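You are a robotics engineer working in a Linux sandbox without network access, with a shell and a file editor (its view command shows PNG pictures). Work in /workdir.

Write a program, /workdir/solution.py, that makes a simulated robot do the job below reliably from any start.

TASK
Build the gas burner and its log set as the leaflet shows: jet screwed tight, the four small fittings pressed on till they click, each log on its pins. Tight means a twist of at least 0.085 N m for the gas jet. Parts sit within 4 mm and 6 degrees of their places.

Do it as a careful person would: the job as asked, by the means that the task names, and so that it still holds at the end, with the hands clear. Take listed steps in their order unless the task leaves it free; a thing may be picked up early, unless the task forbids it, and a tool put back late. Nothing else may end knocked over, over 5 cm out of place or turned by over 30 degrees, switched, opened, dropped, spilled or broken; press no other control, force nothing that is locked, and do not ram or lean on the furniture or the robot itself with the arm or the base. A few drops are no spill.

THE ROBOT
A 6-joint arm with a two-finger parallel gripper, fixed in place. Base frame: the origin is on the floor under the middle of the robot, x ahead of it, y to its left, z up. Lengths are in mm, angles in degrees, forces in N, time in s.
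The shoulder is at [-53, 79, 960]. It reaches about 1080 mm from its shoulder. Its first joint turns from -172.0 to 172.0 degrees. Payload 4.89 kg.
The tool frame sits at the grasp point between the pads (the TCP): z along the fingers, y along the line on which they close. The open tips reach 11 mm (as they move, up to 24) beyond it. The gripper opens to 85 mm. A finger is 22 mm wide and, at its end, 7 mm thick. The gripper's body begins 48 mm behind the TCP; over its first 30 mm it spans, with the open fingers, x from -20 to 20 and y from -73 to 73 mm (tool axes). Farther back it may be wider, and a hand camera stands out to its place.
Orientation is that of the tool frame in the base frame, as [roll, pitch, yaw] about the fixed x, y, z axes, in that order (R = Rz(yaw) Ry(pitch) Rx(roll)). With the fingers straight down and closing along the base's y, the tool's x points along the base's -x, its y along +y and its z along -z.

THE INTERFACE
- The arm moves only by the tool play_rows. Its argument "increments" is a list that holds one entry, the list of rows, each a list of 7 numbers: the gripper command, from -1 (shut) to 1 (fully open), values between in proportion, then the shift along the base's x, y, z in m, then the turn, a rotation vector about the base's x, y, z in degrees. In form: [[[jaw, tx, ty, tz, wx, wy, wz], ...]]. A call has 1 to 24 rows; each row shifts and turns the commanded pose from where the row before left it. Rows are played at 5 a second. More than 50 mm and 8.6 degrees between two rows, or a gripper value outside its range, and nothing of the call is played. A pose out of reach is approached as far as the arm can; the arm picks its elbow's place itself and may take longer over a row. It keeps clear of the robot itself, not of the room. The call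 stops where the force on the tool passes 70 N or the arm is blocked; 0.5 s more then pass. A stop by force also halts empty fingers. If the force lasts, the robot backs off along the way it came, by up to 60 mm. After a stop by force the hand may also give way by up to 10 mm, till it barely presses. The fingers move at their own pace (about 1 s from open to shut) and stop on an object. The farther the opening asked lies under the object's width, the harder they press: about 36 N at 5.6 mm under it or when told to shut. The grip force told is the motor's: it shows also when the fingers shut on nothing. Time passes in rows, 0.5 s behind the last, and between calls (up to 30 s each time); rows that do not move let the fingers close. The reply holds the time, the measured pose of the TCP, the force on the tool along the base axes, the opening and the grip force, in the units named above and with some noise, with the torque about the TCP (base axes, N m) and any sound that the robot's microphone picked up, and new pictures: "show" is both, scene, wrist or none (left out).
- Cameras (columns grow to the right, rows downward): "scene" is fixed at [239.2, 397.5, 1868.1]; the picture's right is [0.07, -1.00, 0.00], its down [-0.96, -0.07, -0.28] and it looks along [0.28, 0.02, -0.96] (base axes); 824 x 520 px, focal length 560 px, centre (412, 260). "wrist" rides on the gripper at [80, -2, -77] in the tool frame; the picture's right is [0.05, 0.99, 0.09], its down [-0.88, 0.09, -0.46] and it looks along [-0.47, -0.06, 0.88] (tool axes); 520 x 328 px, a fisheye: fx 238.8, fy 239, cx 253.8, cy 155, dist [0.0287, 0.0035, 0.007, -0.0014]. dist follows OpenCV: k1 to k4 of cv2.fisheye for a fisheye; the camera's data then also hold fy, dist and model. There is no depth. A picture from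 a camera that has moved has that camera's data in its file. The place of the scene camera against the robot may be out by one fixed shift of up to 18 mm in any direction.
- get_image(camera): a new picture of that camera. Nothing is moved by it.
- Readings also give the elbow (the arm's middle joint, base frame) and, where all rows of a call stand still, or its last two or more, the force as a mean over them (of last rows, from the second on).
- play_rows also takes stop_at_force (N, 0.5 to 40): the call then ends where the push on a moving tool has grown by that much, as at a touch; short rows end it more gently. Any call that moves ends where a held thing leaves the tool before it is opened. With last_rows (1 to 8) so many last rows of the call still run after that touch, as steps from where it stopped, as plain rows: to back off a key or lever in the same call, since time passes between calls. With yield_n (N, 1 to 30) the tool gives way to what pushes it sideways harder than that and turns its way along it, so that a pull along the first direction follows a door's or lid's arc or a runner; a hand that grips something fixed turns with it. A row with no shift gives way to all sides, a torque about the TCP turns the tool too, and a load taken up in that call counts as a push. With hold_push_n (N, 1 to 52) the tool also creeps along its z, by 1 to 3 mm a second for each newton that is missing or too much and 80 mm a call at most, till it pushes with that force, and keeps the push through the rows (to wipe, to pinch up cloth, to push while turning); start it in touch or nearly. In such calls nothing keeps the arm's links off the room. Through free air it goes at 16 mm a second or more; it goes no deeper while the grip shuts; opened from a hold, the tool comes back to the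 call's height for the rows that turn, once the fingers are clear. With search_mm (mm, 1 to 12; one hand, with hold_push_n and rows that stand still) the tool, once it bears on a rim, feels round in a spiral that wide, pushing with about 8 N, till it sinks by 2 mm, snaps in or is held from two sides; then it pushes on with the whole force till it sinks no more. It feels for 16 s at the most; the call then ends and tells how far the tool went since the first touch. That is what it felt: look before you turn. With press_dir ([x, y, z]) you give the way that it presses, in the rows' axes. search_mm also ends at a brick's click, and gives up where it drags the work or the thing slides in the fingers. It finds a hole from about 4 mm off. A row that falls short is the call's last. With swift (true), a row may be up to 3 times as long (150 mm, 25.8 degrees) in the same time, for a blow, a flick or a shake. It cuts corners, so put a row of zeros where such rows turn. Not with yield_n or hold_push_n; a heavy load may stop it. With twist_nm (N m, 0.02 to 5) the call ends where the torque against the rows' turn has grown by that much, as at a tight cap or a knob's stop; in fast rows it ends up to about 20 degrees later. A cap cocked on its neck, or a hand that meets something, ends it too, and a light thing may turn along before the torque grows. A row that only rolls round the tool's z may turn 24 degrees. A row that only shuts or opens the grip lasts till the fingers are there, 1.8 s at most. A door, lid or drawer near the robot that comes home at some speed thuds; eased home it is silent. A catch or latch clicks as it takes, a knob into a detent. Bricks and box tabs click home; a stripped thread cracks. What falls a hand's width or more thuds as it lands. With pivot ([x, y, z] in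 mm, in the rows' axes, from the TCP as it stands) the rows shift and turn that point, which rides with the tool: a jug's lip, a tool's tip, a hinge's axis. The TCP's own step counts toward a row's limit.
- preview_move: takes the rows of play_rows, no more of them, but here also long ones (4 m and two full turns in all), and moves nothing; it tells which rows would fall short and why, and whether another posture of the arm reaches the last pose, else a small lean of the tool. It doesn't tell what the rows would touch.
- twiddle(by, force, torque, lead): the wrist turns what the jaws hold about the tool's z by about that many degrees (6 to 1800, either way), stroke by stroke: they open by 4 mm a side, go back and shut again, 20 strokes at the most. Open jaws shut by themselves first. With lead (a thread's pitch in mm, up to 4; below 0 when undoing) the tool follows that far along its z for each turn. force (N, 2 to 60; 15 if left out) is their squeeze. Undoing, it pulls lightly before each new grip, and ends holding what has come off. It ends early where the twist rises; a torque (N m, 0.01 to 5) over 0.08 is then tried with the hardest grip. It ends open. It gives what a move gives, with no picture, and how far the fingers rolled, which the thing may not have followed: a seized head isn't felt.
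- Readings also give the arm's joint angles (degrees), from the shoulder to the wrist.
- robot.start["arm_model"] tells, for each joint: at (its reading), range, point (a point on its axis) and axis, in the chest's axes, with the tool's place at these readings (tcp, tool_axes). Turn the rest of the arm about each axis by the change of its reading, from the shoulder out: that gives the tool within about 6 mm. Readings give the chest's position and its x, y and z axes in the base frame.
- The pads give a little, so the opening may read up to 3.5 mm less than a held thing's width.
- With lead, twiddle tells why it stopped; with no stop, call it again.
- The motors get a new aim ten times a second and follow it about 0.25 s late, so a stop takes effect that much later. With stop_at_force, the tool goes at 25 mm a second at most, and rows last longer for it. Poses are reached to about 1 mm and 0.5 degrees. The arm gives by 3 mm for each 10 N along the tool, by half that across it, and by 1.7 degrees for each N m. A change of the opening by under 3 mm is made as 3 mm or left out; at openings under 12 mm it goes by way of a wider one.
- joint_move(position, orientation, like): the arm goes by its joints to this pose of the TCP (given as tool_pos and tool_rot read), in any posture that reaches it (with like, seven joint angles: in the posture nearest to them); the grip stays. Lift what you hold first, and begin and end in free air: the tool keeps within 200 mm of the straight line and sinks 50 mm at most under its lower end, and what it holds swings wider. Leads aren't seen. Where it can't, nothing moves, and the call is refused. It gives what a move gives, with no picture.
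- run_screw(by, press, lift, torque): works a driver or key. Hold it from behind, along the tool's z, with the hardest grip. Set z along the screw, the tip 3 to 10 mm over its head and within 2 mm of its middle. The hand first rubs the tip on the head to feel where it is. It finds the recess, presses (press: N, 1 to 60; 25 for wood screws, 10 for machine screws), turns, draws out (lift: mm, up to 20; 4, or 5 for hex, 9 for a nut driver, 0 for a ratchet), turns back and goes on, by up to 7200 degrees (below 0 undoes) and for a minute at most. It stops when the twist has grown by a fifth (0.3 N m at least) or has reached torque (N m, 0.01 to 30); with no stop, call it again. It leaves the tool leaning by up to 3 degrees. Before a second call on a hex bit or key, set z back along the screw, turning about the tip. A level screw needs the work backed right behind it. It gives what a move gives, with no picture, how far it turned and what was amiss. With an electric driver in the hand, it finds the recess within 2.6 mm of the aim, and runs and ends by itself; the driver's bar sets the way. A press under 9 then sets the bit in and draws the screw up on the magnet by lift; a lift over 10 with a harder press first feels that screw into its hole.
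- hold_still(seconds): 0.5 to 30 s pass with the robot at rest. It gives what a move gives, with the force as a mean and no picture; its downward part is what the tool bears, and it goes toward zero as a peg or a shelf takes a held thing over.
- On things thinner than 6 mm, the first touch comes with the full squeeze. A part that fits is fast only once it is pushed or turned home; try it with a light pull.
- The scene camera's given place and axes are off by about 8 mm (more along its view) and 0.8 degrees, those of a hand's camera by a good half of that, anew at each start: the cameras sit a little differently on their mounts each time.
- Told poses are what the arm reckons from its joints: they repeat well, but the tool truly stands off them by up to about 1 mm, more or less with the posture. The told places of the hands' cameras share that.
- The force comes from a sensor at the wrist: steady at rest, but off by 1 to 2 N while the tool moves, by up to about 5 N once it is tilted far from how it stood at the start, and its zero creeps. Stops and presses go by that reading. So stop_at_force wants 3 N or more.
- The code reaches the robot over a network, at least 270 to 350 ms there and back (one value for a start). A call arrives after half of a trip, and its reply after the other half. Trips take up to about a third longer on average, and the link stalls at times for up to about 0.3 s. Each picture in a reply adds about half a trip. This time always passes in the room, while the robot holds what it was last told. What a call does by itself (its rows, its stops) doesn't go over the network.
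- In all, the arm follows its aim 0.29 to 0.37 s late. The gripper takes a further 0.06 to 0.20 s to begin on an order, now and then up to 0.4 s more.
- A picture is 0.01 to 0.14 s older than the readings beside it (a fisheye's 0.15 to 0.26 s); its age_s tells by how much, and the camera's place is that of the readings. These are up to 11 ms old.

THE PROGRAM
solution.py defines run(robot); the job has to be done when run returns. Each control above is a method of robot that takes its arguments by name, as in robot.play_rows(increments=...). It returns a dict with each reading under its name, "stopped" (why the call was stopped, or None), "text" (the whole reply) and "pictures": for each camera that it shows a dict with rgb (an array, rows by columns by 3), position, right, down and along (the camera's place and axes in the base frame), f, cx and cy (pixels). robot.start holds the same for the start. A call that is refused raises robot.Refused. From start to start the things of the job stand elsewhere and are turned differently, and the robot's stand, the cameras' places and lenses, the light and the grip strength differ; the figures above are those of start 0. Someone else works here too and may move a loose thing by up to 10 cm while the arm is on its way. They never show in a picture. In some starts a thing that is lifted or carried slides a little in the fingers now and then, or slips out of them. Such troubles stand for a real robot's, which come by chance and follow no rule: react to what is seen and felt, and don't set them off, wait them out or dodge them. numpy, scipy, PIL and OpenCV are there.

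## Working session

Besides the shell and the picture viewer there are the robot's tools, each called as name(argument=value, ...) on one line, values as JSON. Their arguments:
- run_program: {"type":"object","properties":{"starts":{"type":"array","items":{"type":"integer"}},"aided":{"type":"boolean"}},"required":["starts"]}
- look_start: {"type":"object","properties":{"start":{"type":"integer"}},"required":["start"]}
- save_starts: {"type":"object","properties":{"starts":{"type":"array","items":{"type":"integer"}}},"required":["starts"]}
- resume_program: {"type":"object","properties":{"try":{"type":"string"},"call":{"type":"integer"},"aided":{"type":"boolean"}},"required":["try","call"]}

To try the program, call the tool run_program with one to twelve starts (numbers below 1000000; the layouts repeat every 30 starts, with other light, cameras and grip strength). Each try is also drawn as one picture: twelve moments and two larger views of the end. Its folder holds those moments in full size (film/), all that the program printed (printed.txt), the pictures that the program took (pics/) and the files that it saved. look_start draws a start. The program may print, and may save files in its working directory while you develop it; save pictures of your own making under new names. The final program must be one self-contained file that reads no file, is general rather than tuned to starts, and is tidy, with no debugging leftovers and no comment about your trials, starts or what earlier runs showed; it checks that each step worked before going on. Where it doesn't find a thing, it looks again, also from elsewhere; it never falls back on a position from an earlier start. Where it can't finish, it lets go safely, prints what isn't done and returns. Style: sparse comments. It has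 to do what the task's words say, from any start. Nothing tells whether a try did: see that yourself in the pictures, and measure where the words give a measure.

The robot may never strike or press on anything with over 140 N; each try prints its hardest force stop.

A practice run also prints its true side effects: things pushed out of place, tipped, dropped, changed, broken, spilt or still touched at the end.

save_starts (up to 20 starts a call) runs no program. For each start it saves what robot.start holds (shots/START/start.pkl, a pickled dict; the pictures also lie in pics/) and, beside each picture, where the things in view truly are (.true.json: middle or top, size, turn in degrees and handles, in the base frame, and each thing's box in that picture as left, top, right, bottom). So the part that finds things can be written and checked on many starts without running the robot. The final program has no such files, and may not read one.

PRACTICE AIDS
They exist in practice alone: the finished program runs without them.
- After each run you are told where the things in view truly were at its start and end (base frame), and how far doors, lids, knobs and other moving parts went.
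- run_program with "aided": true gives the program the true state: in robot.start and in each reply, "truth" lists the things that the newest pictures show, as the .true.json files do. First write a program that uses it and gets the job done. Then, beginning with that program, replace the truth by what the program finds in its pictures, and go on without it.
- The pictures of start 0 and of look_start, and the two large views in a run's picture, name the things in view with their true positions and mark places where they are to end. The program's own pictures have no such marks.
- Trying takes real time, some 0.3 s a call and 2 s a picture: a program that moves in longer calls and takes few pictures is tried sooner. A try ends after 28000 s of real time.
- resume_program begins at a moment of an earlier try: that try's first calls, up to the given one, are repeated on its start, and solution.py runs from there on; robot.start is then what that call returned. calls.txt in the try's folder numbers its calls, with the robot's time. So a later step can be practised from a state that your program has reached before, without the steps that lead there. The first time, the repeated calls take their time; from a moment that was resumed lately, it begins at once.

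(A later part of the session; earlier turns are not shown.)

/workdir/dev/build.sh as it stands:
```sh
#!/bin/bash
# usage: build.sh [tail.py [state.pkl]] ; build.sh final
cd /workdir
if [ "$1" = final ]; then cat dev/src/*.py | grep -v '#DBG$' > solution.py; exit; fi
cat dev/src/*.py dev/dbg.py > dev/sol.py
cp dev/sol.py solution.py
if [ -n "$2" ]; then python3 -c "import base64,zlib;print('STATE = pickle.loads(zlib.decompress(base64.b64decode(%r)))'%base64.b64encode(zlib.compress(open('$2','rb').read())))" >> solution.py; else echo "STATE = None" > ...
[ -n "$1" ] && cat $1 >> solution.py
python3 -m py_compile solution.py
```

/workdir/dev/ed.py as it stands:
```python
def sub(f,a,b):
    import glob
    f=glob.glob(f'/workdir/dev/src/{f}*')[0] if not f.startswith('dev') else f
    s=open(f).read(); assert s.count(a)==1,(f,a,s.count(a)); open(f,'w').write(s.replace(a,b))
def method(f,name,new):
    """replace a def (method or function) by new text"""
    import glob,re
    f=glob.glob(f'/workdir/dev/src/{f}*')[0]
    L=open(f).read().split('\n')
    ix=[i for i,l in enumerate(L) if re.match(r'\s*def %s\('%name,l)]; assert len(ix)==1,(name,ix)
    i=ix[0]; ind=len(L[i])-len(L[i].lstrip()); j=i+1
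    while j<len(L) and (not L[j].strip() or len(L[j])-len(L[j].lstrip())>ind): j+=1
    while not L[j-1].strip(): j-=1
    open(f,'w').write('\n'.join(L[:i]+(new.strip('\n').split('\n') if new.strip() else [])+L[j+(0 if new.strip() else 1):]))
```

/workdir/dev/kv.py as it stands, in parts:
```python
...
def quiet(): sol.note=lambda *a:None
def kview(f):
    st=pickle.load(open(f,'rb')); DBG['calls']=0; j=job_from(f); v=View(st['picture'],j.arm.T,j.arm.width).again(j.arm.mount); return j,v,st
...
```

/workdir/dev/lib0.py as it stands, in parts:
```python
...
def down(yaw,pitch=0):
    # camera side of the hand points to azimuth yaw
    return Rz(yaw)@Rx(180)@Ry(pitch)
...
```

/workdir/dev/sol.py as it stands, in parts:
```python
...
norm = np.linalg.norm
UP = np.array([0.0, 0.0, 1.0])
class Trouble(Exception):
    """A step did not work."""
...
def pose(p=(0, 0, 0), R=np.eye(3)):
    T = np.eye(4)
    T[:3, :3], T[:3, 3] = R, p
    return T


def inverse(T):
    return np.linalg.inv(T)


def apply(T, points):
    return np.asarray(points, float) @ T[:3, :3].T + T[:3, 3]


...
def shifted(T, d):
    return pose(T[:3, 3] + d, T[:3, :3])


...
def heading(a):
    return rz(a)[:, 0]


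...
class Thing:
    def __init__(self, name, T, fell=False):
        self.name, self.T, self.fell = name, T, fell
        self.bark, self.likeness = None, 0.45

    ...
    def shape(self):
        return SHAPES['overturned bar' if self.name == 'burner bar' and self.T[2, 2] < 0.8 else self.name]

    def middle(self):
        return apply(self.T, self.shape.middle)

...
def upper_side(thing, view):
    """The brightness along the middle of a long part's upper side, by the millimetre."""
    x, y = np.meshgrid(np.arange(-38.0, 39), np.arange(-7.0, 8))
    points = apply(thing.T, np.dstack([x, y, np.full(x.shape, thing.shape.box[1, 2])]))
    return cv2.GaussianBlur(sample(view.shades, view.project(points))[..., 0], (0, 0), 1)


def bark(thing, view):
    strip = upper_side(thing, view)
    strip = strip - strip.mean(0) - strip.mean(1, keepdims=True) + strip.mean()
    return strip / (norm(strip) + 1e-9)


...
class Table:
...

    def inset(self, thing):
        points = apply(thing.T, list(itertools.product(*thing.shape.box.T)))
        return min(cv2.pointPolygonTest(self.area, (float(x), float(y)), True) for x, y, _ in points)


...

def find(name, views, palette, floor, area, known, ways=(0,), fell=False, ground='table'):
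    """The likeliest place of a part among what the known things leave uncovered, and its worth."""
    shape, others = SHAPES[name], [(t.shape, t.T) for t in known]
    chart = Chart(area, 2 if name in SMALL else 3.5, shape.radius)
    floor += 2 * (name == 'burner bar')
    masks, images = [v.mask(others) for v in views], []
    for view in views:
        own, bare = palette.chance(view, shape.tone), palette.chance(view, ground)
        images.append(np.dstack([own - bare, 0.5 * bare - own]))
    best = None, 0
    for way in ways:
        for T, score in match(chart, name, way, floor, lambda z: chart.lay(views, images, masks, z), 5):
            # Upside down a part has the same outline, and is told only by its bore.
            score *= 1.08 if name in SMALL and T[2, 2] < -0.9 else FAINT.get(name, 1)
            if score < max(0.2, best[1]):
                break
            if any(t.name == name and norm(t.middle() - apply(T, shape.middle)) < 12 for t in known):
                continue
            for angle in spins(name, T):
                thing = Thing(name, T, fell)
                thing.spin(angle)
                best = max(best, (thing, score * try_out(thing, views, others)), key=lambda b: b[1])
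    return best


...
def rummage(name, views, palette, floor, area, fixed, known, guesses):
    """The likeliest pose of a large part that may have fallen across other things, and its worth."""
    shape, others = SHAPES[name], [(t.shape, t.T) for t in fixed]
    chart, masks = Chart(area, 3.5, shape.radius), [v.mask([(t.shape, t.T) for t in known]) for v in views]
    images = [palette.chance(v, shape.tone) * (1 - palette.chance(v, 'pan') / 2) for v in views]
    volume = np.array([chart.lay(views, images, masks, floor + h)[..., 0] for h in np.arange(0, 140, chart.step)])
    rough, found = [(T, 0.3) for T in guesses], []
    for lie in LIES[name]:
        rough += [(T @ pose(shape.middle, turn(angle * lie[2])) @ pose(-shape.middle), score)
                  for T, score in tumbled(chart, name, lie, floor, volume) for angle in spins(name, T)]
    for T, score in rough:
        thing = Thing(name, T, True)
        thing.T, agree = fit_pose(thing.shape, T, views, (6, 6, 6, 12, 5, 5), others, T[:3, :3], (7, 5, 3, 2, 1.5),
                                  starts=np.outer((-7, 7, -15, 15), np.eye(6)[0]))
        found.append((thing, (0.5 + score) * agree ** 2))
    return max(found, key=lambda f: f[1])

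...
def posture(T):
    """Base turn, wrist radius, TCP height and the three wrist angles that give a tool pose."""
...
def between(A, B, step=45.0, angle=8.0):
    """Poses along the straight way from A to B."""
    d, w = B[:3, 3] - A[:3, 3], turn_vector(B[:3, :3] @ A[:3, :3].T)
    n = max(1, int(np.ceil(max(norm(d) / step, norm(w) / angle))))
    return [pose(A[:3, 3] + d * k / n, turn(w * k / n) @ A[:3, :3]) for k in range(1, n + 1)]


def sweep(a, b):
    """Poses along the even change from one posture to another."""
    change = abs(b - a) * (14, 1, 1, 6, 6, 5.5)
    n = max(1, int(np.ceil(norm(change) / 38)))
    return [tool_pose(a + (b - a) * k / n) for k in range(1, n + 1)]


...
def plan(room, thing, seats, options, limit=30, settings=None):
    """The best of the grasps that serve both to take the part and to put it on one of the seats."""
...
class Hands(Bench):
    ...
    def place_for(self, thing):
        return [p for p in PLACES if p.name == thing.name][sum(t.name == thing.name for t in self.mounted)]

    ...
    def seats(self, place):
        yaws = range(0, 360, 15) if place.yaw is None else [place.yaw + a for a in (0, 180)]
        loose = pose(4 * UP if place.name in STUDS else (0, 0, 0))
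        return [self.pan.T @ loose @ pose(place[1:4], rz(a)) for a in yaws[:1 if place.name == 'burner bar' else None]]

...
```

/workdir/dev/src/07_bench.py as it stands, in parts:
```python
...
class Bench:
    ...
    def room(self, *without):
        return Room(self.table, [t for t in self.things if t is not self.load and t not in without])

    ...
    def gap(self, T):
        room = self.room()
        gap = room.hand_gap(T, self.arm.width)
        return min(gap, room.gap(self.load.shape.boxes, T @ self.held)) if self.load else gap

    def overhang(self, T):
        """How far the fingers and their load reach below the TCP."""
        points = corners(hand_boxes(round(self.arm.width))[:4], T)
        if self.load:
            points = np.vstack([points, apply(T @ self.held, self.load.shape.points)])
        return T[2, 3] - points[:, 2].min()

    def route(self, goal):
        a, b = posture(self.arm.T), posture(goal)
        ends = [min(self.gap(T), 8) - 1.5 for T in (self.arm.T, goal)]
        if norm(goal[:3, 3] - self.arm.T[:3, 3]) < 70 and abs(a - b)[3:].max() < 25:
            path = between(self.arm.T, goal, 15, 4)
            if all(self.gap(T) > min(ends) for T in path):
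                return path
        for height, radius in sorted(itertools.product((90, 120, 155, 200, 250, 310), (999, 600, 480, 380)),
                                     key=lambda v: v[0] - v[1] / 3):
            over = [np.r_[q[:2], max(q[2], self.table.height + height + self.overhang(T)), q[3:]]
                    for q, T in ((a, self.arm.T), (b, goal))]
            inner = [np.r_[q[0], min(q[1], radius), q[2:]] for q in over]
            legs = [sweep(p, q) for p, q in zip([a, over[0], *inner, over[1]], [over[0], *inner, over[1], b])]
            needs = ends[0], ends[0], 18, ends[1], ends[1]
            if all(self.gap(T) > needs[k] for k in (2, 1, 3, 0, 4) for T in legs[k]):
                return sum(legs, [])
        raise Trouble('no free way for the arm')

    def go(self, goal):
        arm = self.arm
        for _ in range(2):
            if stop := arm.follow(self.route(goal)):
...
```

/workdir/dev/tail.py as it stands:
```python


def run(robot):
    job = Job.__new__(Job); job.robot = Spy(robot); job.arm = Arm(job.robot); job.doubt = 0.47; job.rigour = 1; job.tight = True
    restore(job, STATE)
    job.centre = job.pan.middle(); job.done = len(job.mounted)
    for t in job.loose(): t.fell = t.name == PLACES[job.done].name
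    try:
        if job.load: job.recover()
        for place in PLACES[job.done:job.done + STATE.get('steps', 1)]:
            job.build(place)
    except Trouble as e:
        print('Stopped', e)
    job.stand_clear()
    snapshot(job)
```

```bash
cd /workdir; PYTHONPATH=dev python3 - <<'P'
from ed import *
sub('04',"""    strip = upper_side(thing, view)
    strip = strip - strip.mean(0) - strip.mean(1, keepdims=True) + strip.mean()
    return strip / (norm(strip) + 1e-9)
""","""    \"\"\"The pattern of a log's upper side, with stark blots such as a fingertip toned down.\"\"\"
    strip = upper_side(thing, view)
    strip -= strip.mean(0)
    strip -= np.median(strip, axis=1, keepdims=True)
    strip = np.tanh(strip / (3 * np.median(abs(strip)) + 1e-9))
    return strip / (norm(strip) + 1e-9)
""")
sub('02',"None, 0.45","None, 0.38")
sub('04',"""            if any(t.name == name and norm(t.middle() - apply(T, shape.middle)) < 12 for t in known):
                continue
""","""            if taken(name, T, known):
                continue
""")
sub('04',"""def find(name, views, palette""",'''def taken(name, T, known):
    """Whether a known part of the same name already accounts for this pose."""
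    return any(t.name == name and norm(t.middle() - apply(T, t.shape.middle)) < 18 for t in known)


def find(name, views, palette''')
sub('04',"found.append((thing, (0.5 + score) * agree ** 2))","found.append((thing, 0 if taken(name, thing.T, known) else (0.5 + score) * agree ** 2))")
sub('04',"""    def inset(self, thing):
        points = apply(thing.T, list(itertools.product(*thing.shape.box.T)))
        return min(cv2.pointPolygonTest(self.area, (float(x), float(y)), True) for x, y, _ in points)
""",'''    def depth(self, point):
        return cv2.pointPolygonTest(self.area, (float(point[0]), float(point[1])), True)

    def inset(self, thing):
        return min(map(self.depth, apply(thing.T, list(itertools.product(*thing.shape.box.T)))))

    def inland(self, T):
        """The pose, drawn in from the table's edge if it is near it."""
        poses = [shifted(T, d * heading(a)) for d in (0, 30, 60, 90) for a in range(0, 360, 30)]
        return max(poses, key=lambda P: min(self.depth(P[:3, 3]), 160))
''')
method('07','route','''    def route(self, goal):
        """A free way to a pose: straight if it is short, else up, across and down."""
        a, b = posture(self.arm.T), posture(goal)
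        ends = [min(self.gap(T), 8) - 1.5 for T in (self.arm.T, goal)]
        if norm(goal[:3, 3] - self.arm.T[:3, 3]) < 70 and abs(a - b)[3:].max() < 25:
            path = between(self.arm.T, goal, 15, 4)
            if all(self.gap(T) > min(ends) for T in path):
                return path
        # Where there is room, a load rises aslant, away from the table's edge.
        rises = [(posture(self.table.inland(self.arm.T)), 22)] * bool(self.load) + [(a, ends[0])]
        ways = itertools.product((90, 120, 155, 200, 250, 310), (999, 600, 480, 380), rises)
        for height, radius, (top, need) in sorted(ways, key=lambda v: v[0] - v[1] / 3):
            over = [np.r_[at[:2], max(q[2], self.table.height + height + self.overhang(T)), q[3:]]
                    for at, q, T in ((top, a, self.arm.T), (b, b, goal))]
            inner = [np.r_[q[0], min(q[1], radius), q[2:]] for q in over]
            legs = [sweep(p, q) for p, q in zip([a, over[0], *inner, over[1]], [over[0], *inner, over[1], b])]
            needs = need, ends[0], 18, ends[1], ends[1]
            if all(self.gap(T) > needs[k] for k in (2, 1, 3, 0, 4) for T in legs[k]):
                return sum(legs, [])
        raise Trouble('no free way for the arm')
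''')
P
dev/build.sh; sed -n '/def route/,/def go/p' dev/src/07_bench.py; cat > dev/t.py <<'P'
from kv import *
quiet()
j,v,st=kview('runs/090_start230/k0354_spot5.pkl') if glob.glob('runs/090_start230/k0354_spot5.pkl') else kview('runs/090_start230/k0354_spot6.pkl')
t=min([t for t in j.things if t.name=='grate bar'],key=lambda t:t.middle()[1]); pl=j.place_for(t)
f=plan(j.room(),t,j.seats(pl),j.ways(t),8)
j.load,j.held=t,inverse(f.grasp.T)@t.T; j.arm.T=shifted(f.grasp.T,25*UP); j.arm.width=18
for T in [j.arm.T]+j.route(shifted(f.seat,42*UP)@inverse(j.held)): print(T[:3,3].round(),round(j.table.depth(T[:3,3])),round(j.gap(T)))
P
python3 dev/t.py
```

```text
    def route(self, goal):
        """A free way to a pose: straight if it is short, else up, across and down."""
        a, b = posture(self.arm.T), posture(goal)
        ends = [min(self.gap(T), 8) - 1.5 for T in (self.arm.T, goal)]
        if norm(goal[:3, 3] - self.arm.T[:3, 3]) < 70 and abs(a - b)[3:].max() < 25:
            path = between(self.arm.T, goal, 15, 4)
            if all(self.gap(T) > min(ends) for T in path):
                return path
        # Where there is room, a load rises aslant, away from the table's edge.
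        rises = [(posture(self.table.inland(self.arm.T)), 22)] * bool(self.load) + [(a, ends[0])]
        ways = itertools.product((90, 120, 155, 200, 250, 310), (999, 600, 480, 380), rises)
        for height, radius, (top, need) in sorted(ways, key=lambda v: v[0] - v[1] / 3):
            over = [np.r_[at[:2], max(q[2], self.table.height + height + self.overhang(T)), q[3:]]
                    for at, q, T in ((top, a, self.arm.T), (b, b, goal))]
            inner = [np.r_[q[0], min(q[1], radius), q[2:]] for q in over]
            legs = [sweep(p, q) for p, q in zip([a, over[0], *inner, over[1]], [over[0], *inner, over[1], b])]
            needs = need, ends[0], 18, ends[1], ends[1]
            if all(self.gap(T) > needs[k] for k in (2, 1, 3, 0, 4) for T in legs[k]):
                return sum(legs, [])
        raise Trouble('no free way for the arm')

    def go(self, goal):
[646. 249. 838.] 61 25
[658. 267. 854.] 83 30
[670. 286. 870.] 105 30
[681. 306. 887.] 127 30
[691. 327. 903.] 150 30
[691. 327. 903.] 150 30
[685. 341. 903.] 157 30
[679. 355. 903.] 164 30
[672. 369. 903.] 170 30
[665. 383. 903.] 176 30
[658. 396. 903.] 182 30
[651. 410. 903.] 187 30
[643. 424. 903.] 193 30
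[635. 437. 903.] 197 30
[626. 450. 903.] 202 30
[617. 463. 903.] 206 30
[608. 476. 903.] 210 30
[599. 488. 903.] 214 30
[589. 501. 903.] 217 30
[579. 513. 903.] 220 30
[569. 525. 903.] 223 30
[559. 537. 903.] 225 30
[548. 549. 903.] 227 30
[537. 560. 903.] 229 30
[525. 571. 903.] 230 30
[514. 582. 903.] 231 30
[502. 593. 903.] 231 30
[490. 604. 903.] 232 30
[478. 614. 903.] 231 30
[478. 614. 903.] 231 30
[478. 614. 870.] 231 20
```

run_program(starts=[230,290,540,545,225,226,227,229,231,232,233,234], aided=true)

```text
start 230: the program ran to its end; ended at 1403 s after 588 calls; force stops 0; side effects: none; picture: runs/091_start230/film.png
truly, at the start (base frame, mm): burner bar middle [351.0, 685.0, 761.0], turned 48.0 degrees; grate bar middle [646.0, 249.0, 784.0], turned 54.0 degrees; grate bar middle [293.0, 874.0, 784.0], turned -16.0 degrees; oak log middle [306.0, 732.0, 770.0], turned 44.0 degrees; ash log middle [763.0, 375.0, 770.0], turned 49.0 degrees; birch log middle [787.0, 152.0, 757.0], turned -7.0 degrees; charred log middle [968.0, 304.0, 757.0], turned -160.0 degrees; birch log middle [720.0, 592.0, 757.0], turned 132.0 degrees; gas jet middle [888.0, 408.0, 755.0], turned -10.0 degrees; pilot hood middle [387.0, 460.0, 754.0], turned -98.0 degrees; spark electrode middle [830.0, 279.0, 754.0], turned -45.0 degrees; flame sensor middle [993.0, 482.0, 753.0], turned 114.0 degrees; igniter button middle [661.0, 338.0, 756.0], turned 137.0 degrees; wooden rest middle [347.0, 681.0, 749.0], turned -45.0 degrees; burner pan middle [522.0, 545.0, 770.0], turned -45.0 degrees
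truly, at the end (base frame, mm): burner bar middle [532.0, 559.0, 791.0], turned -45.0 degrees; grate bar middle [478.0, 614.0, 800.0], turned 135.0 degrees; grate bar middle [591.0, 500.0, 800.0], turned -45.0 degrees; oak log middle [566.0, 589.0, 842.0], turned -46.0 degrees; ash log middle [503.0, 526.0, 842.0], turned -45.0 degrees; birch log middle [589.0, 501.0, 863.0], turned 20.0 degrees; charred log middle [534.0, 557.0, 863.0], turned 45.0 degrees; birch log middle [479.0, 614.0, 863.0], turned 70.0 degrees; pilot hood middle [401.0, 545.0, 784.0], turned 149.0 degrees; spark electrode middle [432.0, 513.0, 786.0], turned -40.0 degrees; flame sensor middle [464.0, 481.0, 788.0], turned -60.0 degrees; igniter button middle [537.0, 406.0, 776.0], turned -163.0 degrees; burner pan middle [522.0, 545.0, 770.0], turned -45.0 degrees; wooden rest middle [347.0, 681.0, 749.0], turned -45.0 degrees; leaflet middle [727.0, 843.0, 878.0], turned -43.0 degrees
gas jet: tightened with 0.26 N m
flame sensor: the part slipped out of the fingers
grate bar: the part slipped out of the fingers
birch log: the part slipped out of the fingers
The burner and its log set are built.

start 290: the program ran to its end; ended at 1320 s after 551 calls; force stops 0; side effects: none; picture: runs/091_start290/film.png
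truly, at the start (base frame, mm): burner bar middle [351.0, 685.0, 761.0], turned 48.0 degrees; grate bar middle [646.0, 249.0, 784.0], turned 54.0 degrees; grate bar middle [293.0, 874.0, 784.0], turned -16.0 degrees; oak log middle [306.0, 732.0, 770.0], turned 44.0 degrees; ash log middle [763.0, 375.0, 770.0], turned 49.0 degrees; birch log middle [787.0, 152.0, 757.0], turned -7.0 degrees; charred log middle [968.0, 304.0, 757.0], turned -160.0 degrees; birch log middle [720.0, 592.0, 757.0], turned 132.0 degrees; gas jet middle [888.0, 408.0, 755.0], turned -10.0 degrees; pilot hood middle [387.0, 460.0, 754.0], turned -98.0 degrees; spark electrode middle [830.0, 279.0, 754.0], turned -45.0 degrees; flame sensor middle [993.0, 482.0, 753.0], turned 114.0 degrees; igniter button middle [661.0, 338.0, 756.0], turned 137.0 degrees; wooden rest middle [347.0, 681.0, 749.0], turned -45.0 degrees; burner pan middle [522.0, 545.0, 770.0], turned -45.0 degrees
truly, at the end (base frame, mm): burner bar middle [532.0, 559.0, 791.0], turned -46.0 degrees; grate bar middle [478.0, 614.0, 800.0], turned 134.0 degrees; grate bar middle [591.0, 500.0, 800.0], turned -45.0 degrees; oak log middle [567.0, 589.0, 842.0], turned 135.0 degrees; ash log middle [503.0, 525.0, 842.0], turned -45.0 degrees; birch log middle [591.0, 501.0, 863.0], turned 20.0 degrees; charred log middle [535.0, 557.0, 863.0], turned 45.0 degrees; birch log middle [479.0, 613.0, 863.0], turned -110.0 degrees; pilot hood middle [400.0, 544.0, 784.0], turned 149.0 degrees; spark electrode middle [432.0, 512.0, 786.0], turned -46.0 degrees; flame sensor middle [464.0, 480.0, 788.0], turned 59.0 degrees; igniter button middle [537.0, 406.0, 776.0], turned -55.0 degrees; burner pan middle [522.0, 545.0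, 770.0], turned -45.0 degrees; wooden rest middle [347.0, 681.0, 749.0], turned -45.0 degrees; leaflet middle [727.0, 843.0, 878.0], turned -43.0 degrees
gas jet: tightened with 0.37 N m
flame sensor: the part slipped out of the fingers
The burner and its log set are built.

start 540: the program ran to its end; ended at 1053 s after 453 calls; force stops 0; side effects: none; picture: runs/091_start540/film.png
truly, at the start (base frame, mm): burner bar middle [358.0, 583.0, 753.0], turned 38.0 degrees; grate bar middle [644.0, 172.0, 777.0], turned -55.0 degrees; grate bar middle [684.0, 84.0, 777.0], turned 147.0 degrees; oak log middle [347.0, 880.0, 763.0], turned 57.0 degrees; ash log middle [300.0, 670.0, 763.0], turned -119.0 degrees; birch log middle [758.0, 82.0, 750.0], turned -135.0 degrees; charred log middle [733.0, 479.0, 750.0], turned 140.0 degrees; birch log middle [863.0, 312.0, 750.0], turned -46.0 degrees; gas jet middle [510.0, 183.0, 748.0], turned 144.0 degrees; pilot hood middle [882.0, 36.0, 747.0], turned 69.0 degrees; spark electrode middle [790.0, 294.0, 747.0], turned -168.0 degrees; flame sensor middle [486.0, 270.0, 745.0], turned -173.0 degrees; igniter button middle [564.0, 219.0, 749.0], turned -146.0 degrees; wooden rest middle [341.0, 561.0, 742.0], turned -49.0 degrees; burner pan middle [541.0, 431.0, 763.0], turned -52.0 degrees
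truly, at the end (base frame, mm): burner bar middle [553.0, 444.0, 783.0], turned -52.0 degrees; grate bar middle [506.0, 505.0, 793.0], turned 128.0 degrees; grate bar middle [604.0, 378.0, 793.0], turned -52.0 degrees; oak log middle [590.0, 469.0, 835.0], turned 128.0 degrees; ash log middle [519.0, 414.0, 835.0], turned -52.0 degrees; birch log middle [604.0, 379.0, 856.0], turned 13.0 degrees; charred log middle [556.0, 441.0, 856.0], turned 38.0 degrees; birch log middle [507.0, 504.0, 856.0], turned -117.0 degrees; pilot hood middle [420.0, 446.0, 776.0], turned 141.0 degrees; spark electrode middle [448.0, 410.0, 778.0], turned -82.0 degrees; flame sensor middle [476.0, 374.0, 780.0], turned -82.0 degrees; igniter button middle [540.0, 291.0, 769.0], turned 178.0 degrees; burner pan middle [541.0, 431.0, 763.0], turned -52.0 degrees; wooden rest middle [341.0, 561.0, 742.0], turned -49.0 degrees; leaflet middle [828.0, 665.0, 871.0], turned -56.0 degrees
gas jet: tightened with 0.34 N m
The burner and its log set are built.

start 545: the program ran to its end; ended at 1072 s after 451 calls; force stops 0; side effects: none; picture: runs/091_start545/film.png
truly, at the start (base frame, mm): burner bar middle [681.0, 19.0, 759.0], turned 146.0 degrees; grate bar middle [328.0, -330.0, 785.0], turned -114.0 degrees; grate bar middle [300.0, -400.0, 785.0], turned -124.0 degrees; oak log middle [783.0, 66.0, 771.0], turned -51.0 degrees; ash log middle [763.0, 196.0, 771.0], turned -38.0 degrees; birch log middle [357.0, -261.0, 758.0], turned -47.0 degrees; charred log middle [292.0, -538.0, 758.0], turned -74.0 degrees; birch log middle [457.0, -414.0, 758.0], turned 73.0 degrees; gas jet middle [183.0, -446.0, 756.0], turned 139.0 degrees; pilot hood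 middle [575.0, -569.0, 755.0], turned -44.0 degrees; spark electrode middle [446.0, -82.0, 755.0], turned -58.0 degrees; flame sensor middle [373.0, -476.0, 753.0], turned -141.0 degrees; igniter button middle [603.0, -410.0, 757.0], turned 127.0 degrees; burner pan middle [575.0, -167.0, 771.0], turned -126.0 degrees; wooden rest middle [708.0, 32.0, 750.0], turned -139.0 degrees
truly, at the end (base frame, mm): burner bar middle [591.0, -175.0, 791.0], turned -126.0 degrees; grate bar middle [637.0, -113.0, 801.0], turned -126.0 degrees; grate bar middle [542.0, -242.0, 801.0], turned -126.0 degrees; oak log middle [626.0, -205.0, 843.0], turned 54.0 degrees; ash log middle [554.0, -151.0, 843.0], turned 54.0 degrees; birch log middle [637.0, -114.0, 864.0], turned 169.0 degrees; charred log middle [590.0, -178.0, 864.0], turned -36.0 degrees; birch log middle [543.0, -242.0, 864.0], turned 119.0 degrees; pilot hood middle [556.0, -47.0, 784.0], turned 103.0 degrees; spark electrode middle [530.0, -84.0, 786.0], turned -126.0 degrees; flame sensor middle [503.0, -120.0, 788.0], turned -157.0 degrees; igniter button middle [441.0, -204.0, 777.0], turned -58.0 degrees; burner pan middle [576.0, -167.0, 771.0], turned -126.0 degrees; wooden rest middle [708.0, 32.0, 750.0], turned -139.0 degrees; leaflet middle [913.0, -320.0, 879.0], turned -131.0 degrees
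gas jet: tightened with 0.22 N m
The burner and its log set are built.

start 225: the program ran to its end; ended at 1122 s after 476 calls; force stops 0; side effects: none; picture: runs/091_start225/film.png
truly, at the start (base frame, mm): burner bar middle [813.0, 68.0, 764.0], turned -24.0 degrees; grate bar middle [483.0, -315.0, 788.0], turned -113.0 degrees; grate bar middle [438.0, -394.0, 788.0], turned -123.0 degrees; oak log middle [942.0, 84.0, 773.0], turned -19.0 degrees; ash log middle [1004.0, 298.0, 773.0], turned -2.0 degrees; birch log middle [358.0, -540.0, 761.0], turned -114.0 degrees; charred log middle [638.0, -587.0, 761.0], turned 89.0 degrees; birch log middle [572.0, -419.0, 761.0], turned -129.0 degrees; gas jet middle [709.0, -366.0, 758.0], turned -4.0 degrees; pilot hood middle [627.0, -438.0, 758.0], turned -174.0 degrees; spark electrode middle [848.0, -221.0, 757.0], turned 97.0 degrees; flame sensor middle [750.0, -427.0, 756.0], turned -4.0 degrees; igniter button middle [513.0, -131.0, 759.0], turned 40.0 degrees
truly, at the end (base frame, mm): burner bar middle [730.0, -140.0, 794.0], turned -106.0 degrees; grate bar middle [752.0, -65.0, 804.0], turned -105.0 degrees; grate bar middle [708.0, -219.0, 804.0], turned -106.0 degrees; oak log middle [773.0, -154.0, 845.0], turned 74.0 degrees; ash log middle [686.0, -130.0, 845.0], turned -106.0 degrees; birch log middle [709.0, -218.0, 867.0], turned 140.0 degrees; charred log middle [731.0, -142.0, 867.0], turned -16.0 degrees; birch log middle [751.0, -66.0, 867.0], turned -170.0 degrees; pilot hood middle [652.0, -32.0, 787.0], turned 88.0 degrees; spark electrode middle [640.0, -76.0, 789.0], turned -106.0 degrees; flame sensor middle [628.0, -119.0, 791.0], turned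 -166.0 degrees; igniter button middle [600.0, -220.0, 779.0], turned 83.0 degrees; burner pan middle [713.0, -137.0, 774.0], turned -106.0 degrees; wooden rest middle [816.0, 56.0, 753.0], turned -116.0 degrees; leaflet middle [1063.0, -250.0, 882.0], turned -123.0 degrees
gas jet: tightened with 0.21 N m
The burner and its log set are built.

start 226: the program ran to its end; ended at 1166 s after 505 calls; force stops 0; side effects: none; picture: runs/091_start226/film.png
truly, at the start (base frame, mm): burner bar middle [392.0, 726.0, 759.0], turned 38.0 degrees; grate bar middle [701.0, 343.0, 783.0], turned 117.0 degrees; grate bar middle [715.0, 283.0, 783.0], turned -58.0 degrees; oak log middle [397.0, 853.0, 768.0], turned 33.0 degrees; ash log middle [167.0, 814.0, 768.0], turned -157.0 degrees; birch log middle [848.0, 224.0, 756.0], turned -38.0 degrees; charred log middle [891.0, 532.0, 756.0], turned -15.0 degrees; birch log middle [869.0, 383.0, 756.0], turned -48.0 degrees; gas jet middle [595.0, 291.0, 753.0], turned 171.0 degrees; pilot hood middle [404.0, 404.0, 752.0], turned -40.0 degrees; spark electrode middle [768.0, 485.0, 752.0], turned 19.0 degrees; flame sensor middle [524.0, 295.0, 751.0], turned 131.0 degrees; igniter button middle [717.0, 200.0, 754.0], turned 39.0 degrees
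truly, at the end (base frame, mm): burner bar middle [549.0, 541.0, 789.0], turned -59.0 degrees; grate bar middle [509.0, 608.0, 799.0], turned 121.0 degrees; grate bar middle [591.0, 470.0, 799.0], turned 121.0 degrees; oak log middle [589.0, 562.0, 840.0], turned -59.0 degrees; ash log middle [512.0, 516.0, 840.0], turned 121.0 degrees; birch log middle [591.0, 471.0, 862.0], turned 6.0 degrees; charred log middle [551.0, 539.0, 862.0], turned -149.0 degrees; birch log middle [510.0, 606.0, 862.0], turned 56.0 degrees; pilot hood middle [417.0, 558.0, 782.0], turned 144.0 degrees; spark electrode middle [440.0, 520.0, 784.0], turned -74.0 degrees; flame sensor middle [463.0, 481.0, 786.0], turned -73.0 degrees; igniter button middle [517.0, 391.0, 774.0], turned -137.0 degrees; burner pan middle [535.0, 530.0, 769.0], turned -59.0 degrees; wooden rest middle [386.0, 744.0, 748.0], turned -57.0 degrees
gas jet: tightened with 0.31 N m
birch log: the part slipped out of the fingers
The burner and its log set are built.

start 227: the program ran to its end; ended at 1274 s after 565 calls; force stops 0; side effects: none; picture: runs/091_start227/film.png
truly, at the start (base frame, mm): burner bar middle [301.0, 605.0, 749.0], turned 69.0 degrees; grate bar middle [637.0, 267.0, 773.0], turned -34.0 degrees; grate bar middle [736.0, 278.0, 773.0], turned 138.0 degrees; oak log middle [170.0, 732.0, 758.0], turned -146.0 degrees; ash log middle [210.0, 580.0, 758.0], turned -118.0 degrees; birch log middle [858.0, 520.0, 746.0], turned -19.0 degrees; charred log middle [787.0, 90.0, 746.0], turned 134.0 degrees; birch log middle [864.0, 254.0, 746.0], turned 119.0 degrees; gas jet middle [742.0, 525.0, 743.0], turned 74.0 degrees; pilot hood middle [570.0, 284.0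, 743.0], turned -50.0 degrees; spark electrode middle [599.0, 614.0, 742.0], turned 52.0 degrees; flame sensor middle [686.0, 414.0, 741.0], turned 9.0 degrees; igniter button middle [521.0, 279.0, 744.0], turned -105.0 degrees
truly, at the end (base frame, mm): burner bar middle [492.0, 503.0, 779.0], turned -36.0 degrees; grate bar middle [429.0, 549.0, 789.0], turned -37.0 degrees; grate bar middle [559.0, 454.0, 789.0], turned 143.0 degrees; oak log middle [521.0, 538.0, 830.0], turned 144.0 degrees; ash log middle [467.0, 465.0, 830.0], turned -36.0 degrees; birch log middle [430.0, 548.0, 852.0], turned -102.0 degrees; charred log middle [495.0, 502.0, 852.0], turned 54.0 degrees; birch log middle [558.0, 455.0, 852.0], turned -151.0 degrees; pilot hood middle [364.0, 468.0, 772.0], turned 164.0 degrees; spark electrode middle [400.0, 442.0, 774.0], turned -67.0 degrees; flame sensor middle [436.0, 415.0, 776.0], turned -64.0 degrees; igniter button middle [520.0, 352.0, 765.0], turned -66.0 degrees; burner pan middle [484.0, 487.0, 759.0], turned -37.0 degrees; wooden rest middle [302.0, 591.0, 738.0], turned -37.0 degrees; leaflet middle [595.0, 823.0, 867.0], turned -46.0 degrees
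gas jet: tightened with 0.36 N m
The burner and its log set are built.

start 229: the program ran to its end; ended at 1097 s after 470 calls; force stops 0; side effects: none; picture: runs/091_start229/film.png
truly, at the start (base frame, mm): burner bar middle [337.0, 788.0, 761.0], turned 53.0 degrees; grate bar middle [662.0, 330.0, 784.0], turned -32.0 degrees; grate bar middle [807.0, 340.0, 784.0], turned -136.0 degrees; oak log middle [147.0, 861.0, 770.0], turned 60.0 degrees; ash log middle [247.0, 812.0, 770.0], turned -114.0 degrees; birch log middle [719.0, 229.0, 757.0], turned 70.0 degrees; charred log middle [751.0, 583.0, 757.0], turned 21.0 degrees; birch log middle [829.0, 397.0, 757.0], turned -46.0 degrees; gas jet middle [570.0, 275.0, 755.0], turned -17.0 degrees; pilot hood middle [536.0, 367.0, 754.0], turned 24.0 degrees; spark electrode middle [604.0, 355.0, 754.0], turned 126.0 degrees; flame sensor middle [472.0, 401.0, 752.0], turned -61.0 degrees; igniter button middle [788.0, 223.0, 756.0], turned 44.0 degrees
truly, at the end (base frame, mm): burner bar middle [494.0, 631.0, 790.0], turned -45.0 degrees; grate bar middle [439.0, 685.0, 800.0], turned -44.0 degrees; grate bar middle [553.0, 573.0, 800.0], turned 135.0 degrees; oak log middle [528.0, 661.0, 842.0], turned 136.0 degrees; ash log middle [464.0, 597.0, 842.0], turned -45.0 degrees; birch log middle [552.0, 573.0, 863.0], turned -160.0 degrees; charred log middle [496.0, 629.0, 863.0], turned -134.0 degrees; birch log middle [440.0, 684.0, 863.0], turned -110.0 degrees; pilot hood middle [362.0, 614.0, 783.0], turned 167.0 degrees; spark electrode middle [394.0, 583.0, 785.0], turned -44.0 degrees; flame sensor middle [426.0, 551.0, 787.0], turned -76.0 degrees; igniter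 button middle [501.0, 477.0, 776.0], turned 106.0 degrees; burner pan middle [484.0, 616.0, 770.0], turned -45.0 degrees; wooden rest middle [368.0, 805.0, 749.0], turned -40.0 degrees; leaflet middle [708.0, 881.0, 878.0], turned -47.0 degrees
gas jet: tightened with 0.34 N m
The burner and its log set are built.

start 231: the program ran to its end; ended at 1304 s after 552 calls; force stops 0; side effects: none; picture: runs/091_start231/film.png
truly, at the start (base frame, mm): burner bar middle [418.0, 620.0, 745.0], turned 42.0 degrees; grate bar middle [684.0, 111.0, 770.0], turned 108.0 degrees; grate bar middle [772.0, 12.0, 770.0], turned 100.0 degrees; oak log middle [353.0, 703.0, 756.0], turned 23.0 degrees; ash log middle [321.0, 893.0, 756.0], turned -13.0 degrees; birch log middle [862.0, 346.0, 743.0], turned -123.0 degrees; charred log middle [774.0, 288.0, 743.0], turned 106.0 degrees; birch log middle [724.0, 618.0, 743.0], turned 168.0 degrees; gas jet middle [827.0, 148.0, 741.0], turned 23.0 degrees; pilot hood middle [981.0, 257.0, 740.0], turned 8.0 degrees; spark electrode middle [879.0, 228.0, 740.0], turned 137.0 degrees; flame sensor middle [866.0, 425.0, 738.0], turned 27.0 degrees; igniter button middle [721.0, 531.0, 742.0], turned 50.0 degrees
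truly, at the end (base frame, mm): burner bar middle [574.0, 469.0, 776.0], turned -59.0 degrees; grate bar middle [534.0, 535.0, 786.0], turned -59.0 degrees; grate bar middle [616.0, 398.0, 786.0], turned 121.0 degrees; oak log middle [614.0, 490.0, 828.0], turned 121.0 degrees; ash log middle [536.0, 443.0, 828.0], turned -59.0 degrees; birch log middle [615.0, 398.0, 849.0], turned -174.0 degrees; charred log middle [575.0, 466.0, 849.0], turned 31.0 degrees; birch log middle [535.0, 534.0, 849.0], turned -124.0 degrees; pilot hood middle [442.0, 486.0, 769.0], turned 45.0 degrees; spark electrode middle [465.0, 447.0, 771.0], turned -57.0 degrees; flame sensor middle [488.0, 409.0, 773.0], turned -73.0 degrees; igniter button middle [543.0, 319.0, 762.0], turned -7.0 degrees; burner pan middle [560.0, 458.0, 756.0], turned -59.0 degrees; wooden rest middle [411.0, 644.0, 735.0], turned -70.0 degrees
gas jet: tightened with 0.34 N m
The burner and its log set are built.

start 232: the program ran to its end; ended at 1189 s after 524 calls; force stops 0; side effects: none; picture: runs/091_start232/film.png
truly, at the start (base frame, mm): burner bar middle [417.0, 608.0, 756.0], turned 35.0 degrees; grate bar middle [577.0, 205.0, 780.0], turned -32.0 degrees; grate bar middle [647.0, 124.0, 780.0], turned -48.0 degrees; oak log middle [316.0, 808.0, 765.0], turned 50.0 degrees; ash log middle [436.0, 737.0, 765.0], turned 23.0 degrees; birch log middle [825.0, 230.0, 753.0], turned 131.0 degrees; charred log middle [734.0, 1.0, 753.0], turned -152.0 degrees; birch log middle [933.0, 278.0, 753.0], turned 2.0 degrees; gas jet middle [764.0, 401.0, 750.0], turned -33.0 degrees; pilot hood middle [687.0, 295.0, 749.0], turned 10.0 degrees; spark electrode middle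 [371.0, 408.0, 749.0], turned -49.0 degrees; flame sensor middle [665.0, 557.0, 748.0], turned 12.0 degrees; igniter button middle [753.0, 512.0, 751.0], turned -105.0 degrees; burner pan middle [556.0, 451.0, 766.0], turned -57.0 degrees; wooden rest middle [406.0, 608.0, 745.0], turned -51.0 degrees
truly, at the end (base frame, mm): burner bar middle [569.0, 462.0, 786.0], turned -57.0 degrees; grate bar middle [527.0, 528.0, 796.0], turned 123.0 degrees; grate bar middle [614.0, 393.0, 796.0], turned -57.0 degrees; oak log middle [609.0, 485.0, 837.0], turned 123.0 degrees; ash log middle [533.0, 436.0, 837.0], turned -57.0 degrees; birch log middle [528.0, 526.0, 859.0], turned -122.0 degrees; charred log middle [571.0, 460.0, 859.0], turned 33.0 degrees; birch log middle [613.0, 394.0, 859.0], turned 8.0 degrees; pilot hood middle [437.0, 475.0, 779.0], turned 167.0 degrees; spark electrode middle [462.0, 437.0, 781.0], turned -75.0 degrees; flame sensor middle [486.0, 399.0, 783.0], turned -102.0 degrees; igniter button middle [543.0, 311.0, 771.0], turned -26.0 degrees; burner pan middle [556.0, 451.0, 766.0], turned -57.0 degrees; wooden rest middle [406.0, 608.0, 745.0], turned -51.0 degrees; leaflet middle [874.0, 565.0, 873.0], turned -59.0 degrees
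gas jet: the part slipped out of the fingers
gas jet: tightened with 0.25 N m
grate bar: the part slipped out of the fingers
The burner and its log set are built.

start 233: the program ran to its end; ended at 1088 s after 462 calls; force stops 0; side effects: none; picture: runs/091_start233/film.png
truly, at the start (base frame, mm): burner bar middle [247.0, 611.0, 764.0], turned 42.0 degrees; grate bar middle [77.0, 763.0, 788.0], turned -150.0 degrees; grate bar middle [741.0, 566.0, 788.0], turned 51.0 degrees; oak log middle [220.0, 686.0, 773.0], turned 40.0 degrees; ash log middle [721.0, 278.0, 773.0], turned 130.0 degrees; birch log middle [851.0, 121.0, 761.0], turned -122.0 degrees; charred log middle [755.0, 395.0, 761.0], turned 139.0 degrees; birch log middle [876.0, 313.0, 761.0], turned 23.0 degrees; gas jet middle [552.0, 272.0, 758.0], turned 64.0 degrees; pilot hood middle [680.0, 223.0, 758.0], turned 70.0 degrees; spark electrode middle [637.0, 576.0, 757.0], turned 82.0 degrees; flame sensor middle [819.0, 432.0, 756.0], turned 112.0 degrees; igniter button middle [575.0, 679.0, 759.0], turned 13.0 degrees; burner pan middle [475.0, 505.0, 774.0], turned -53.0 degrees; wooden rest middle [295.0, 646.0, 753.0], turned -38.0 degrees
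truly, at the end (base frame, mm): burner bar middle [488.0, 518.0, 794.0], turned -53.0 degrees; grate bar middle [538.0, 452.0, 804.0], turned 127.0 degrees; grate bar middle [441.0, 580.0, 804.0], turned 127.0 degrees; oak log middle [525.0, 543.0, 845.0], turned -53.0 degrees; ash log middle [453.0, 489.0, 845.0], turned -53.0 degrees; birch log middle [536.0, 453.0, 867.0], turned 12.0 degrees; charred log middle [490.0, 516.0, 867.0], turned -142.0 degrees; birch log middle [442.0, 579.0, 867.0], turned -117.0 degrees; pilot hood middle [355.0, 521.0, 787.0], turned 157.0 degrees; spark electrode middle [382.0, 485.0, 789.0], turned -83.0 degrees; flame sensor middle [409.0, 449.0, 791.0], turned -68.0 degrees; igniter button middle [473.0, 365.0, 779.0], turned 155.0 degrees; burner pan middle [475.0, 505.0, 774.0], turned -53.0 degrees; wooden rest middle [295.0, 646.0, 753.0], turned -38.0 degrees; leaflet middle [683.0, 798.0, 881.0], turned -36.0 degrees
gas jet: tightened with 0.27 N m
The burner and its log set are built.

start 234: the program ran to its end; ended at 1186 s after 522 calls; force stops 0; side effects: none; picture: runs/091_start234/film.png
truly, at the start (base frame, mm): burner bar middle [338.0, 756.0, 758.0], turned 52.0 degrees; grate bar middle [651.0, 397.0, 782.0], turned -49.0 degrees; grate bar middle [697.0, 326.0, 782.0], turned -33.0 degrees; oak log middle [231.0, 812.0, 768.0], turned 64.0 degrees; ash log middle [68.0, 873.0, 768.0], turned -69.0 degrees; birch log middle [802.0, 233.0, 755.0], turned 46.0 degrees; charred log middle [782.0, 464.0, 755.0], turned -51.0 degrees; birch log middle [889.0, 542.0, 755.0], turned 133.0 degrees; gas jet middle [638.0, 722.0, 753.0], turned -28.0 degrees; pilot hood middle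 [445.0, 468.0, 752.0], turned 70.0 degrees; spark electrode middle [758.0, 591.0, 752.0], turned -176.0 degrees; flame sensor middle [692.0, 553.0, 750.0], turned 168.0 degrees; igniter button middle [720.0, 616.0, 754.0], turned -128.0 degrees
truly, at the end (base frame, mm): burner bar middle [503.0, 649.0, 788.0], turned -40.0 degrees; grate bar middle [443.0, 699.0, 798.0], turned -40.0 degrees; grate bar middle [566.0, 595.0, 798.0], turned -40.0 degrees; oak log middle [533.0, 681.0, 840.0], turned -40.0 degrees; ash log middle [476.0, 613.0, 840.0], turned 140.0 degrees; birch log middle [565.0, 596.0, 861.0], turned 25.0 degrees; charred log middle [505.0, 647.0, 861.0], turned 50.0 degrees; birch log middle [445.0, 699.0, 861.0], turned 75.0 degrees; pilot hood middle [372.0, 622.0, 781.0], turned 160.0 degrees; spark electrode middle [407.0, 593.0, 783.0], turned -40.0 degrees; flame sensor middle [441.0, 564.0, 785.0], turned -87.0 degrees; igniter button middle [522.0, 496.0, 774.0], turned 7.0 degrees; burner pan middle [493.0, 633.0, 768.0], turned -40.0 degrees; wooden rest middle [334.0, 780.0, 747.0], turned -27.0 degrees; leaflet middle [648.0, 946.0, 876.0], turned -49.0 degrees
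gas jet: tightened with 0.32 N m
The burner and its log set are built.
```

```bash
cd /workdir; dev/sum.sh 091 | cut -c1-300; grep -h "orient\|bark 0" runs/091_start*/notes.txt | cut -c1-100; cp -r dev/src dev/bak/21; dev/build.sh final; cp solution.py dev/final_092.py; python3 -m py_compile solution.py; python3 -m pyflakes solution.py 2>&1 | head; grep -n "DBG\|note(\|snapshot\|open(\|pickle\|truth" solution.py; awk 'length>120' solution.py | wc -l; wc -l solution.py; md5sum solution.py; diff dev/final_086.py solution.py | grep -c '^>'
```

```text
== 091_start225 ga bu pi sp f fl ig gr gr as oa bi bi ch JUDGE ok 1.70
== 091_start226 ga bu pi f sp fl ig gr gr (last@342 0.07) (spot@345 0.35) as (reg@392 0.55) (reg@397 0.64) oa.68
   [415 birch log SLIP] bi bi ch JUDGE ok 1.22
== 091_start227 ga bu pi f sp f flx9 ig gr gr as oa bi bi ch JUDGE ok 1.76
== 091_start229 ga f bu pi sp fl ig gr gr as oa bi bi ch JUDGE ok 1.63
== 091_start230 f ga f bu pi sp RAKE@229 RAKE@236 f
   [263 flame sensor SLIP] f fl ig
   [375 grate bar SLIP] gr gr as oa
   [493 birch log SLIP] bi bi ch JUDGE ok 1.70
== 091_start231 ga f bu (spot@138 0.0) f pi sp f fl ig gr.51 gr f as oa bi bi ch JUDGE ok 1.69
== 091_start232
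   [37 gas jet SLIP] ga bu pi sp f fl ig
   [316 grate bar SLIP] gr gr as oa.68 bi bi ch JUDGE ok 1.15
== 091_start233 ga bu pi f sp f fl ig gr gr as oa bi bi ch JUDGE ok 1.33
== 091_start234 f ga f bu pi sp f fl ig gr gr as oa RAKE@446 bi bi ch JUDGE ok 2.32
== 091_start290 f ga f bu pi sp RAKE@233 f
   [258 flame sensor SLIP] fl (last@310 0.00) (spot@312 0.0) ig gr gr as oa bi bi ch JUDGE ok 1.70
== 091_start540 ga bu pi sp fl ig gr gr as oa bi bi ch JUDGE ok 1.60
== 091_start545 ga bu pi sp f fl ig gr gr as oa bi bi ch JUDGE ok 1.97
[427 1012s cpu84] bark 0.90
[427 1012s cpu84] orient 0 off [ 0.  -0.3 -0.7] yaw -48.0 tilt 0
[268 726s cpu76] orient 0 off [-0.2 -0.2  0.1] yaw 3.0 tilt 100
[285 763s cpu79] orient 0 off [-0.5  0.1  0.1] yaw 92.0 tilt 100
[387 978s cpu88] orient 0 off [0.3 0.3 0.6] yaw 55.0 tilt 0
[504 1227s cpu101] bark 0.85
[504 1227s cpu101] orient 0 off [-0.4 -0.5  0.4] yaw 129.0 tilt 0
[44 126s cpu44] orient 0 off [ 0.2 -0.2  0.3] yaw -55.0 tilt 0
[335 807s cpu78] orient 0 off [-0.1 -0.  -0.5] yaw -27.0 tilt 0
[265 713s cpu76] orient 0 off [-0.5 -0.5  0.5] yaw 15.0 tilt 100
python3.13: No module named pyflakes
0
1950 solution.py
633e2ce27728826da7dffdf267fd5d94  solution.py
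34
```

```bash
cd /workdir; sed -n '/plan flame/,/check flame/p' runs/091_start227/notes.txt | grep -v "aligned\|snapshot\|pressing\|TOUCH" | sed 's/cpu[0-9]*//' | cut -c1-140 | head -60
```

```text
[217 601s ] plan flame sensor 6.94 [ 96. 669. 761.   5. 136.  82.] [  9. 335. 779.   0.  35.  90.]
[221 616s ] last look 0.81 [1.95 0.57 0.01] off [ 0.9  1.2 -0. ] yaw 136.0 tilt 100
[225 625s ] gripped 16.30 [-3.  -0.5 -1. ] [-0.02  0.1   0.5 ]
[226 626s ] lifted 16.30 [-2.7 -0.4 -1.4] [ 0.1  -0.34  0.  ]
[229 637s ] register [-0.53  0.08 -0.46] [-0.01 -0.01 -0.04] 0.81
[229 637s ] measure 4 [ 0.07 -0.12 -0.21] [ 0.09 -0.51  0.16] 0.66 off [-0.6  1.4 -2.4] yaw -67.0 tilt 0
[231 640s ] register [ 0.01  0.17 -0.22] [-0.01 -0.01 -0.  ] 0.79
[231 640s ] measure 4 [0.62 0.03 0.97] [-0.02  3.89 -0.02] 0.76 off [-0.9  3.4 -1.7] yaw -67.0 tilt 1
[233 642s ] register [ 0.12 -0.25  0.07] [-0.01 -0.01  0.02] 0.79
[233 642s ] measure 4 [0.06 0.28 0.2 ] [-0.1   0.18 -0.06] 0.74 off [-0.7  3.1 -2.3] yaw -67.0 tilt 3
[238 649s ] register [-0.2  -0.04  0.07] [-0.01 -0.01 -0.05] 0.76
[238 649s ] measure 4 [-0.05  0.08  0.08] [-0.14  0.18 -0.25] 0.77 off [-0.8  2.9 -2.3] yaw -67.0 tilt 3
[241 654s ] try 0 0
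[246 662s ] ease 8.18 [ 0.  -0.6  0.6] [ 0.08  0.02 -0.01]
[247 664s ] ease 8.12 [-0.3 -0.9  2.9] [ 0.16  0.03 -0.02]
[248 666s ] ease 7.94 [-0.4 -1.3  8.2] [0.18 0.1  0.08]
[251 668s ] register [0.06 0.1  0.17] [-0.01 -0.01 -0.  ] 0.76
[251 668s ] measure 4 [-0.05 -0.08 -0.08] [-0.18  0.34 -0.45] 0.87 off [-0.9  3.5 -2.4] yaw -66.0 tilt 2
[253 672s ] try 0 0
[255 676s ] ease 7.98 [-0.4  0.1  0.6] [ 0.04 -0.01 -0.05]
[256 678s ] ease 8.02 [-0.4  0.1  3.1] [0.1  0.04 0.01]
[257 679s ] ease 7.97 [-1.6 -0.5  8.8] [0.24 0.04 0.  ]
[259 682s ] try 2 0
[263 689s ] ease 7.78 [ 0.7 -0.8  1.6] [0.04 0.04 0.07]
[264 690s ] ease 7.76 [ 0.1 -0.5  3.7] [0.11 0.04 0.05]
[265 692s ] ease 7.57 [-0.2 -1.9  8.6] [0.31 0.09 0.08]
[267 695s ] try -2 0
[271 701s ] ease 7.78 [0.  0.6 0.8] [ 0.   -0.01  0.01]
[272 703s ] ease 7.72 [-0.3  0.7  2.9] [0.1  0.03 0.04]
[273 705s ] ease 7.77 [-1.1  0.3  8.7] [0.22 0.07 0.07]
[276 708s ] register [ 0.18  0.14 -0.09] [-0.01 -0.01  0.01] 0.78
[276 708s ] measure 4 [-0.14  0.03 -0.29] [-0.06  0.89 -0.11] 0.76 off [-0.4  3.1 -1.9] yaw -64.0 tilt 1
[279 713s ] try 0 0
[283 719s ] ease 7.74 [ 0.  -0.1  2.1] [-0.07 -0.07 -0.02]
[284 721s ] ease 7.78 [-1.4 -0.1  6.8] [ 0.09 -0.07 -0.05]
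[286 724s ] try 0 1.80
[291 732s ] ease 7.83 [0.2 0.5 1.6] [-0.09  0.01  0.02]
[292 734s ] ease 7.80 [-0.3  0.1  4. ] [-0.03  0.03  0.02]
[293 735s ] ease 7.82 [-0.9 -0.3  9.6] [0.09 0.07 0.05]
[295 738s ] try 0 -1.80
[298 743s ] ease 7.93 [-0.1 -0.2  0.7] [ 0.07 -0.01 -0.02]
[299 745s ] ease 7.86 [-0.5  0.5  2.5] [0.1  0.02 0.  ]
[300 747s ] ease 7.92 [-1.3 -0.2  8.4] [0.22 0.06 0.04]
[302 749s ] try 4 0
[307 757s ] ease 7.93 [-0.3  0.   0.5] [ 0.02 -0.02  0.  ]
[308 759s ] ease 7.86 [-0.5  0.1  3.3] [0.03 0.   0.  ]
[309 760s ] ease 7.82 [-1.3 -0.4  8.4] [0.16 0.03 0.01]
[311 763s ] try -4 0
[316 772s ] ease -0.41 [-0.3 -0.6  1.1] [ 0.   -0.07 -0.09]
[324 791s ] touched [0.72 0.47 1.02] [0.  0.  1.4]
[327 796s ]    > play_rows  {'heard': 'snap'} [-0.8, -2.1, 19.7] 0.00
[332 804s ] register [ 0.46 -0.4   0.51] [ 0.   -0.01  0.02] 0.86
[332 804s ] check flame sensor [-0.11  0.   -0.1 ] [-0.08  0.17 -0.03] 0.94 off [0.4 0.2 0.7] yaw -64.0 tilt 0
```

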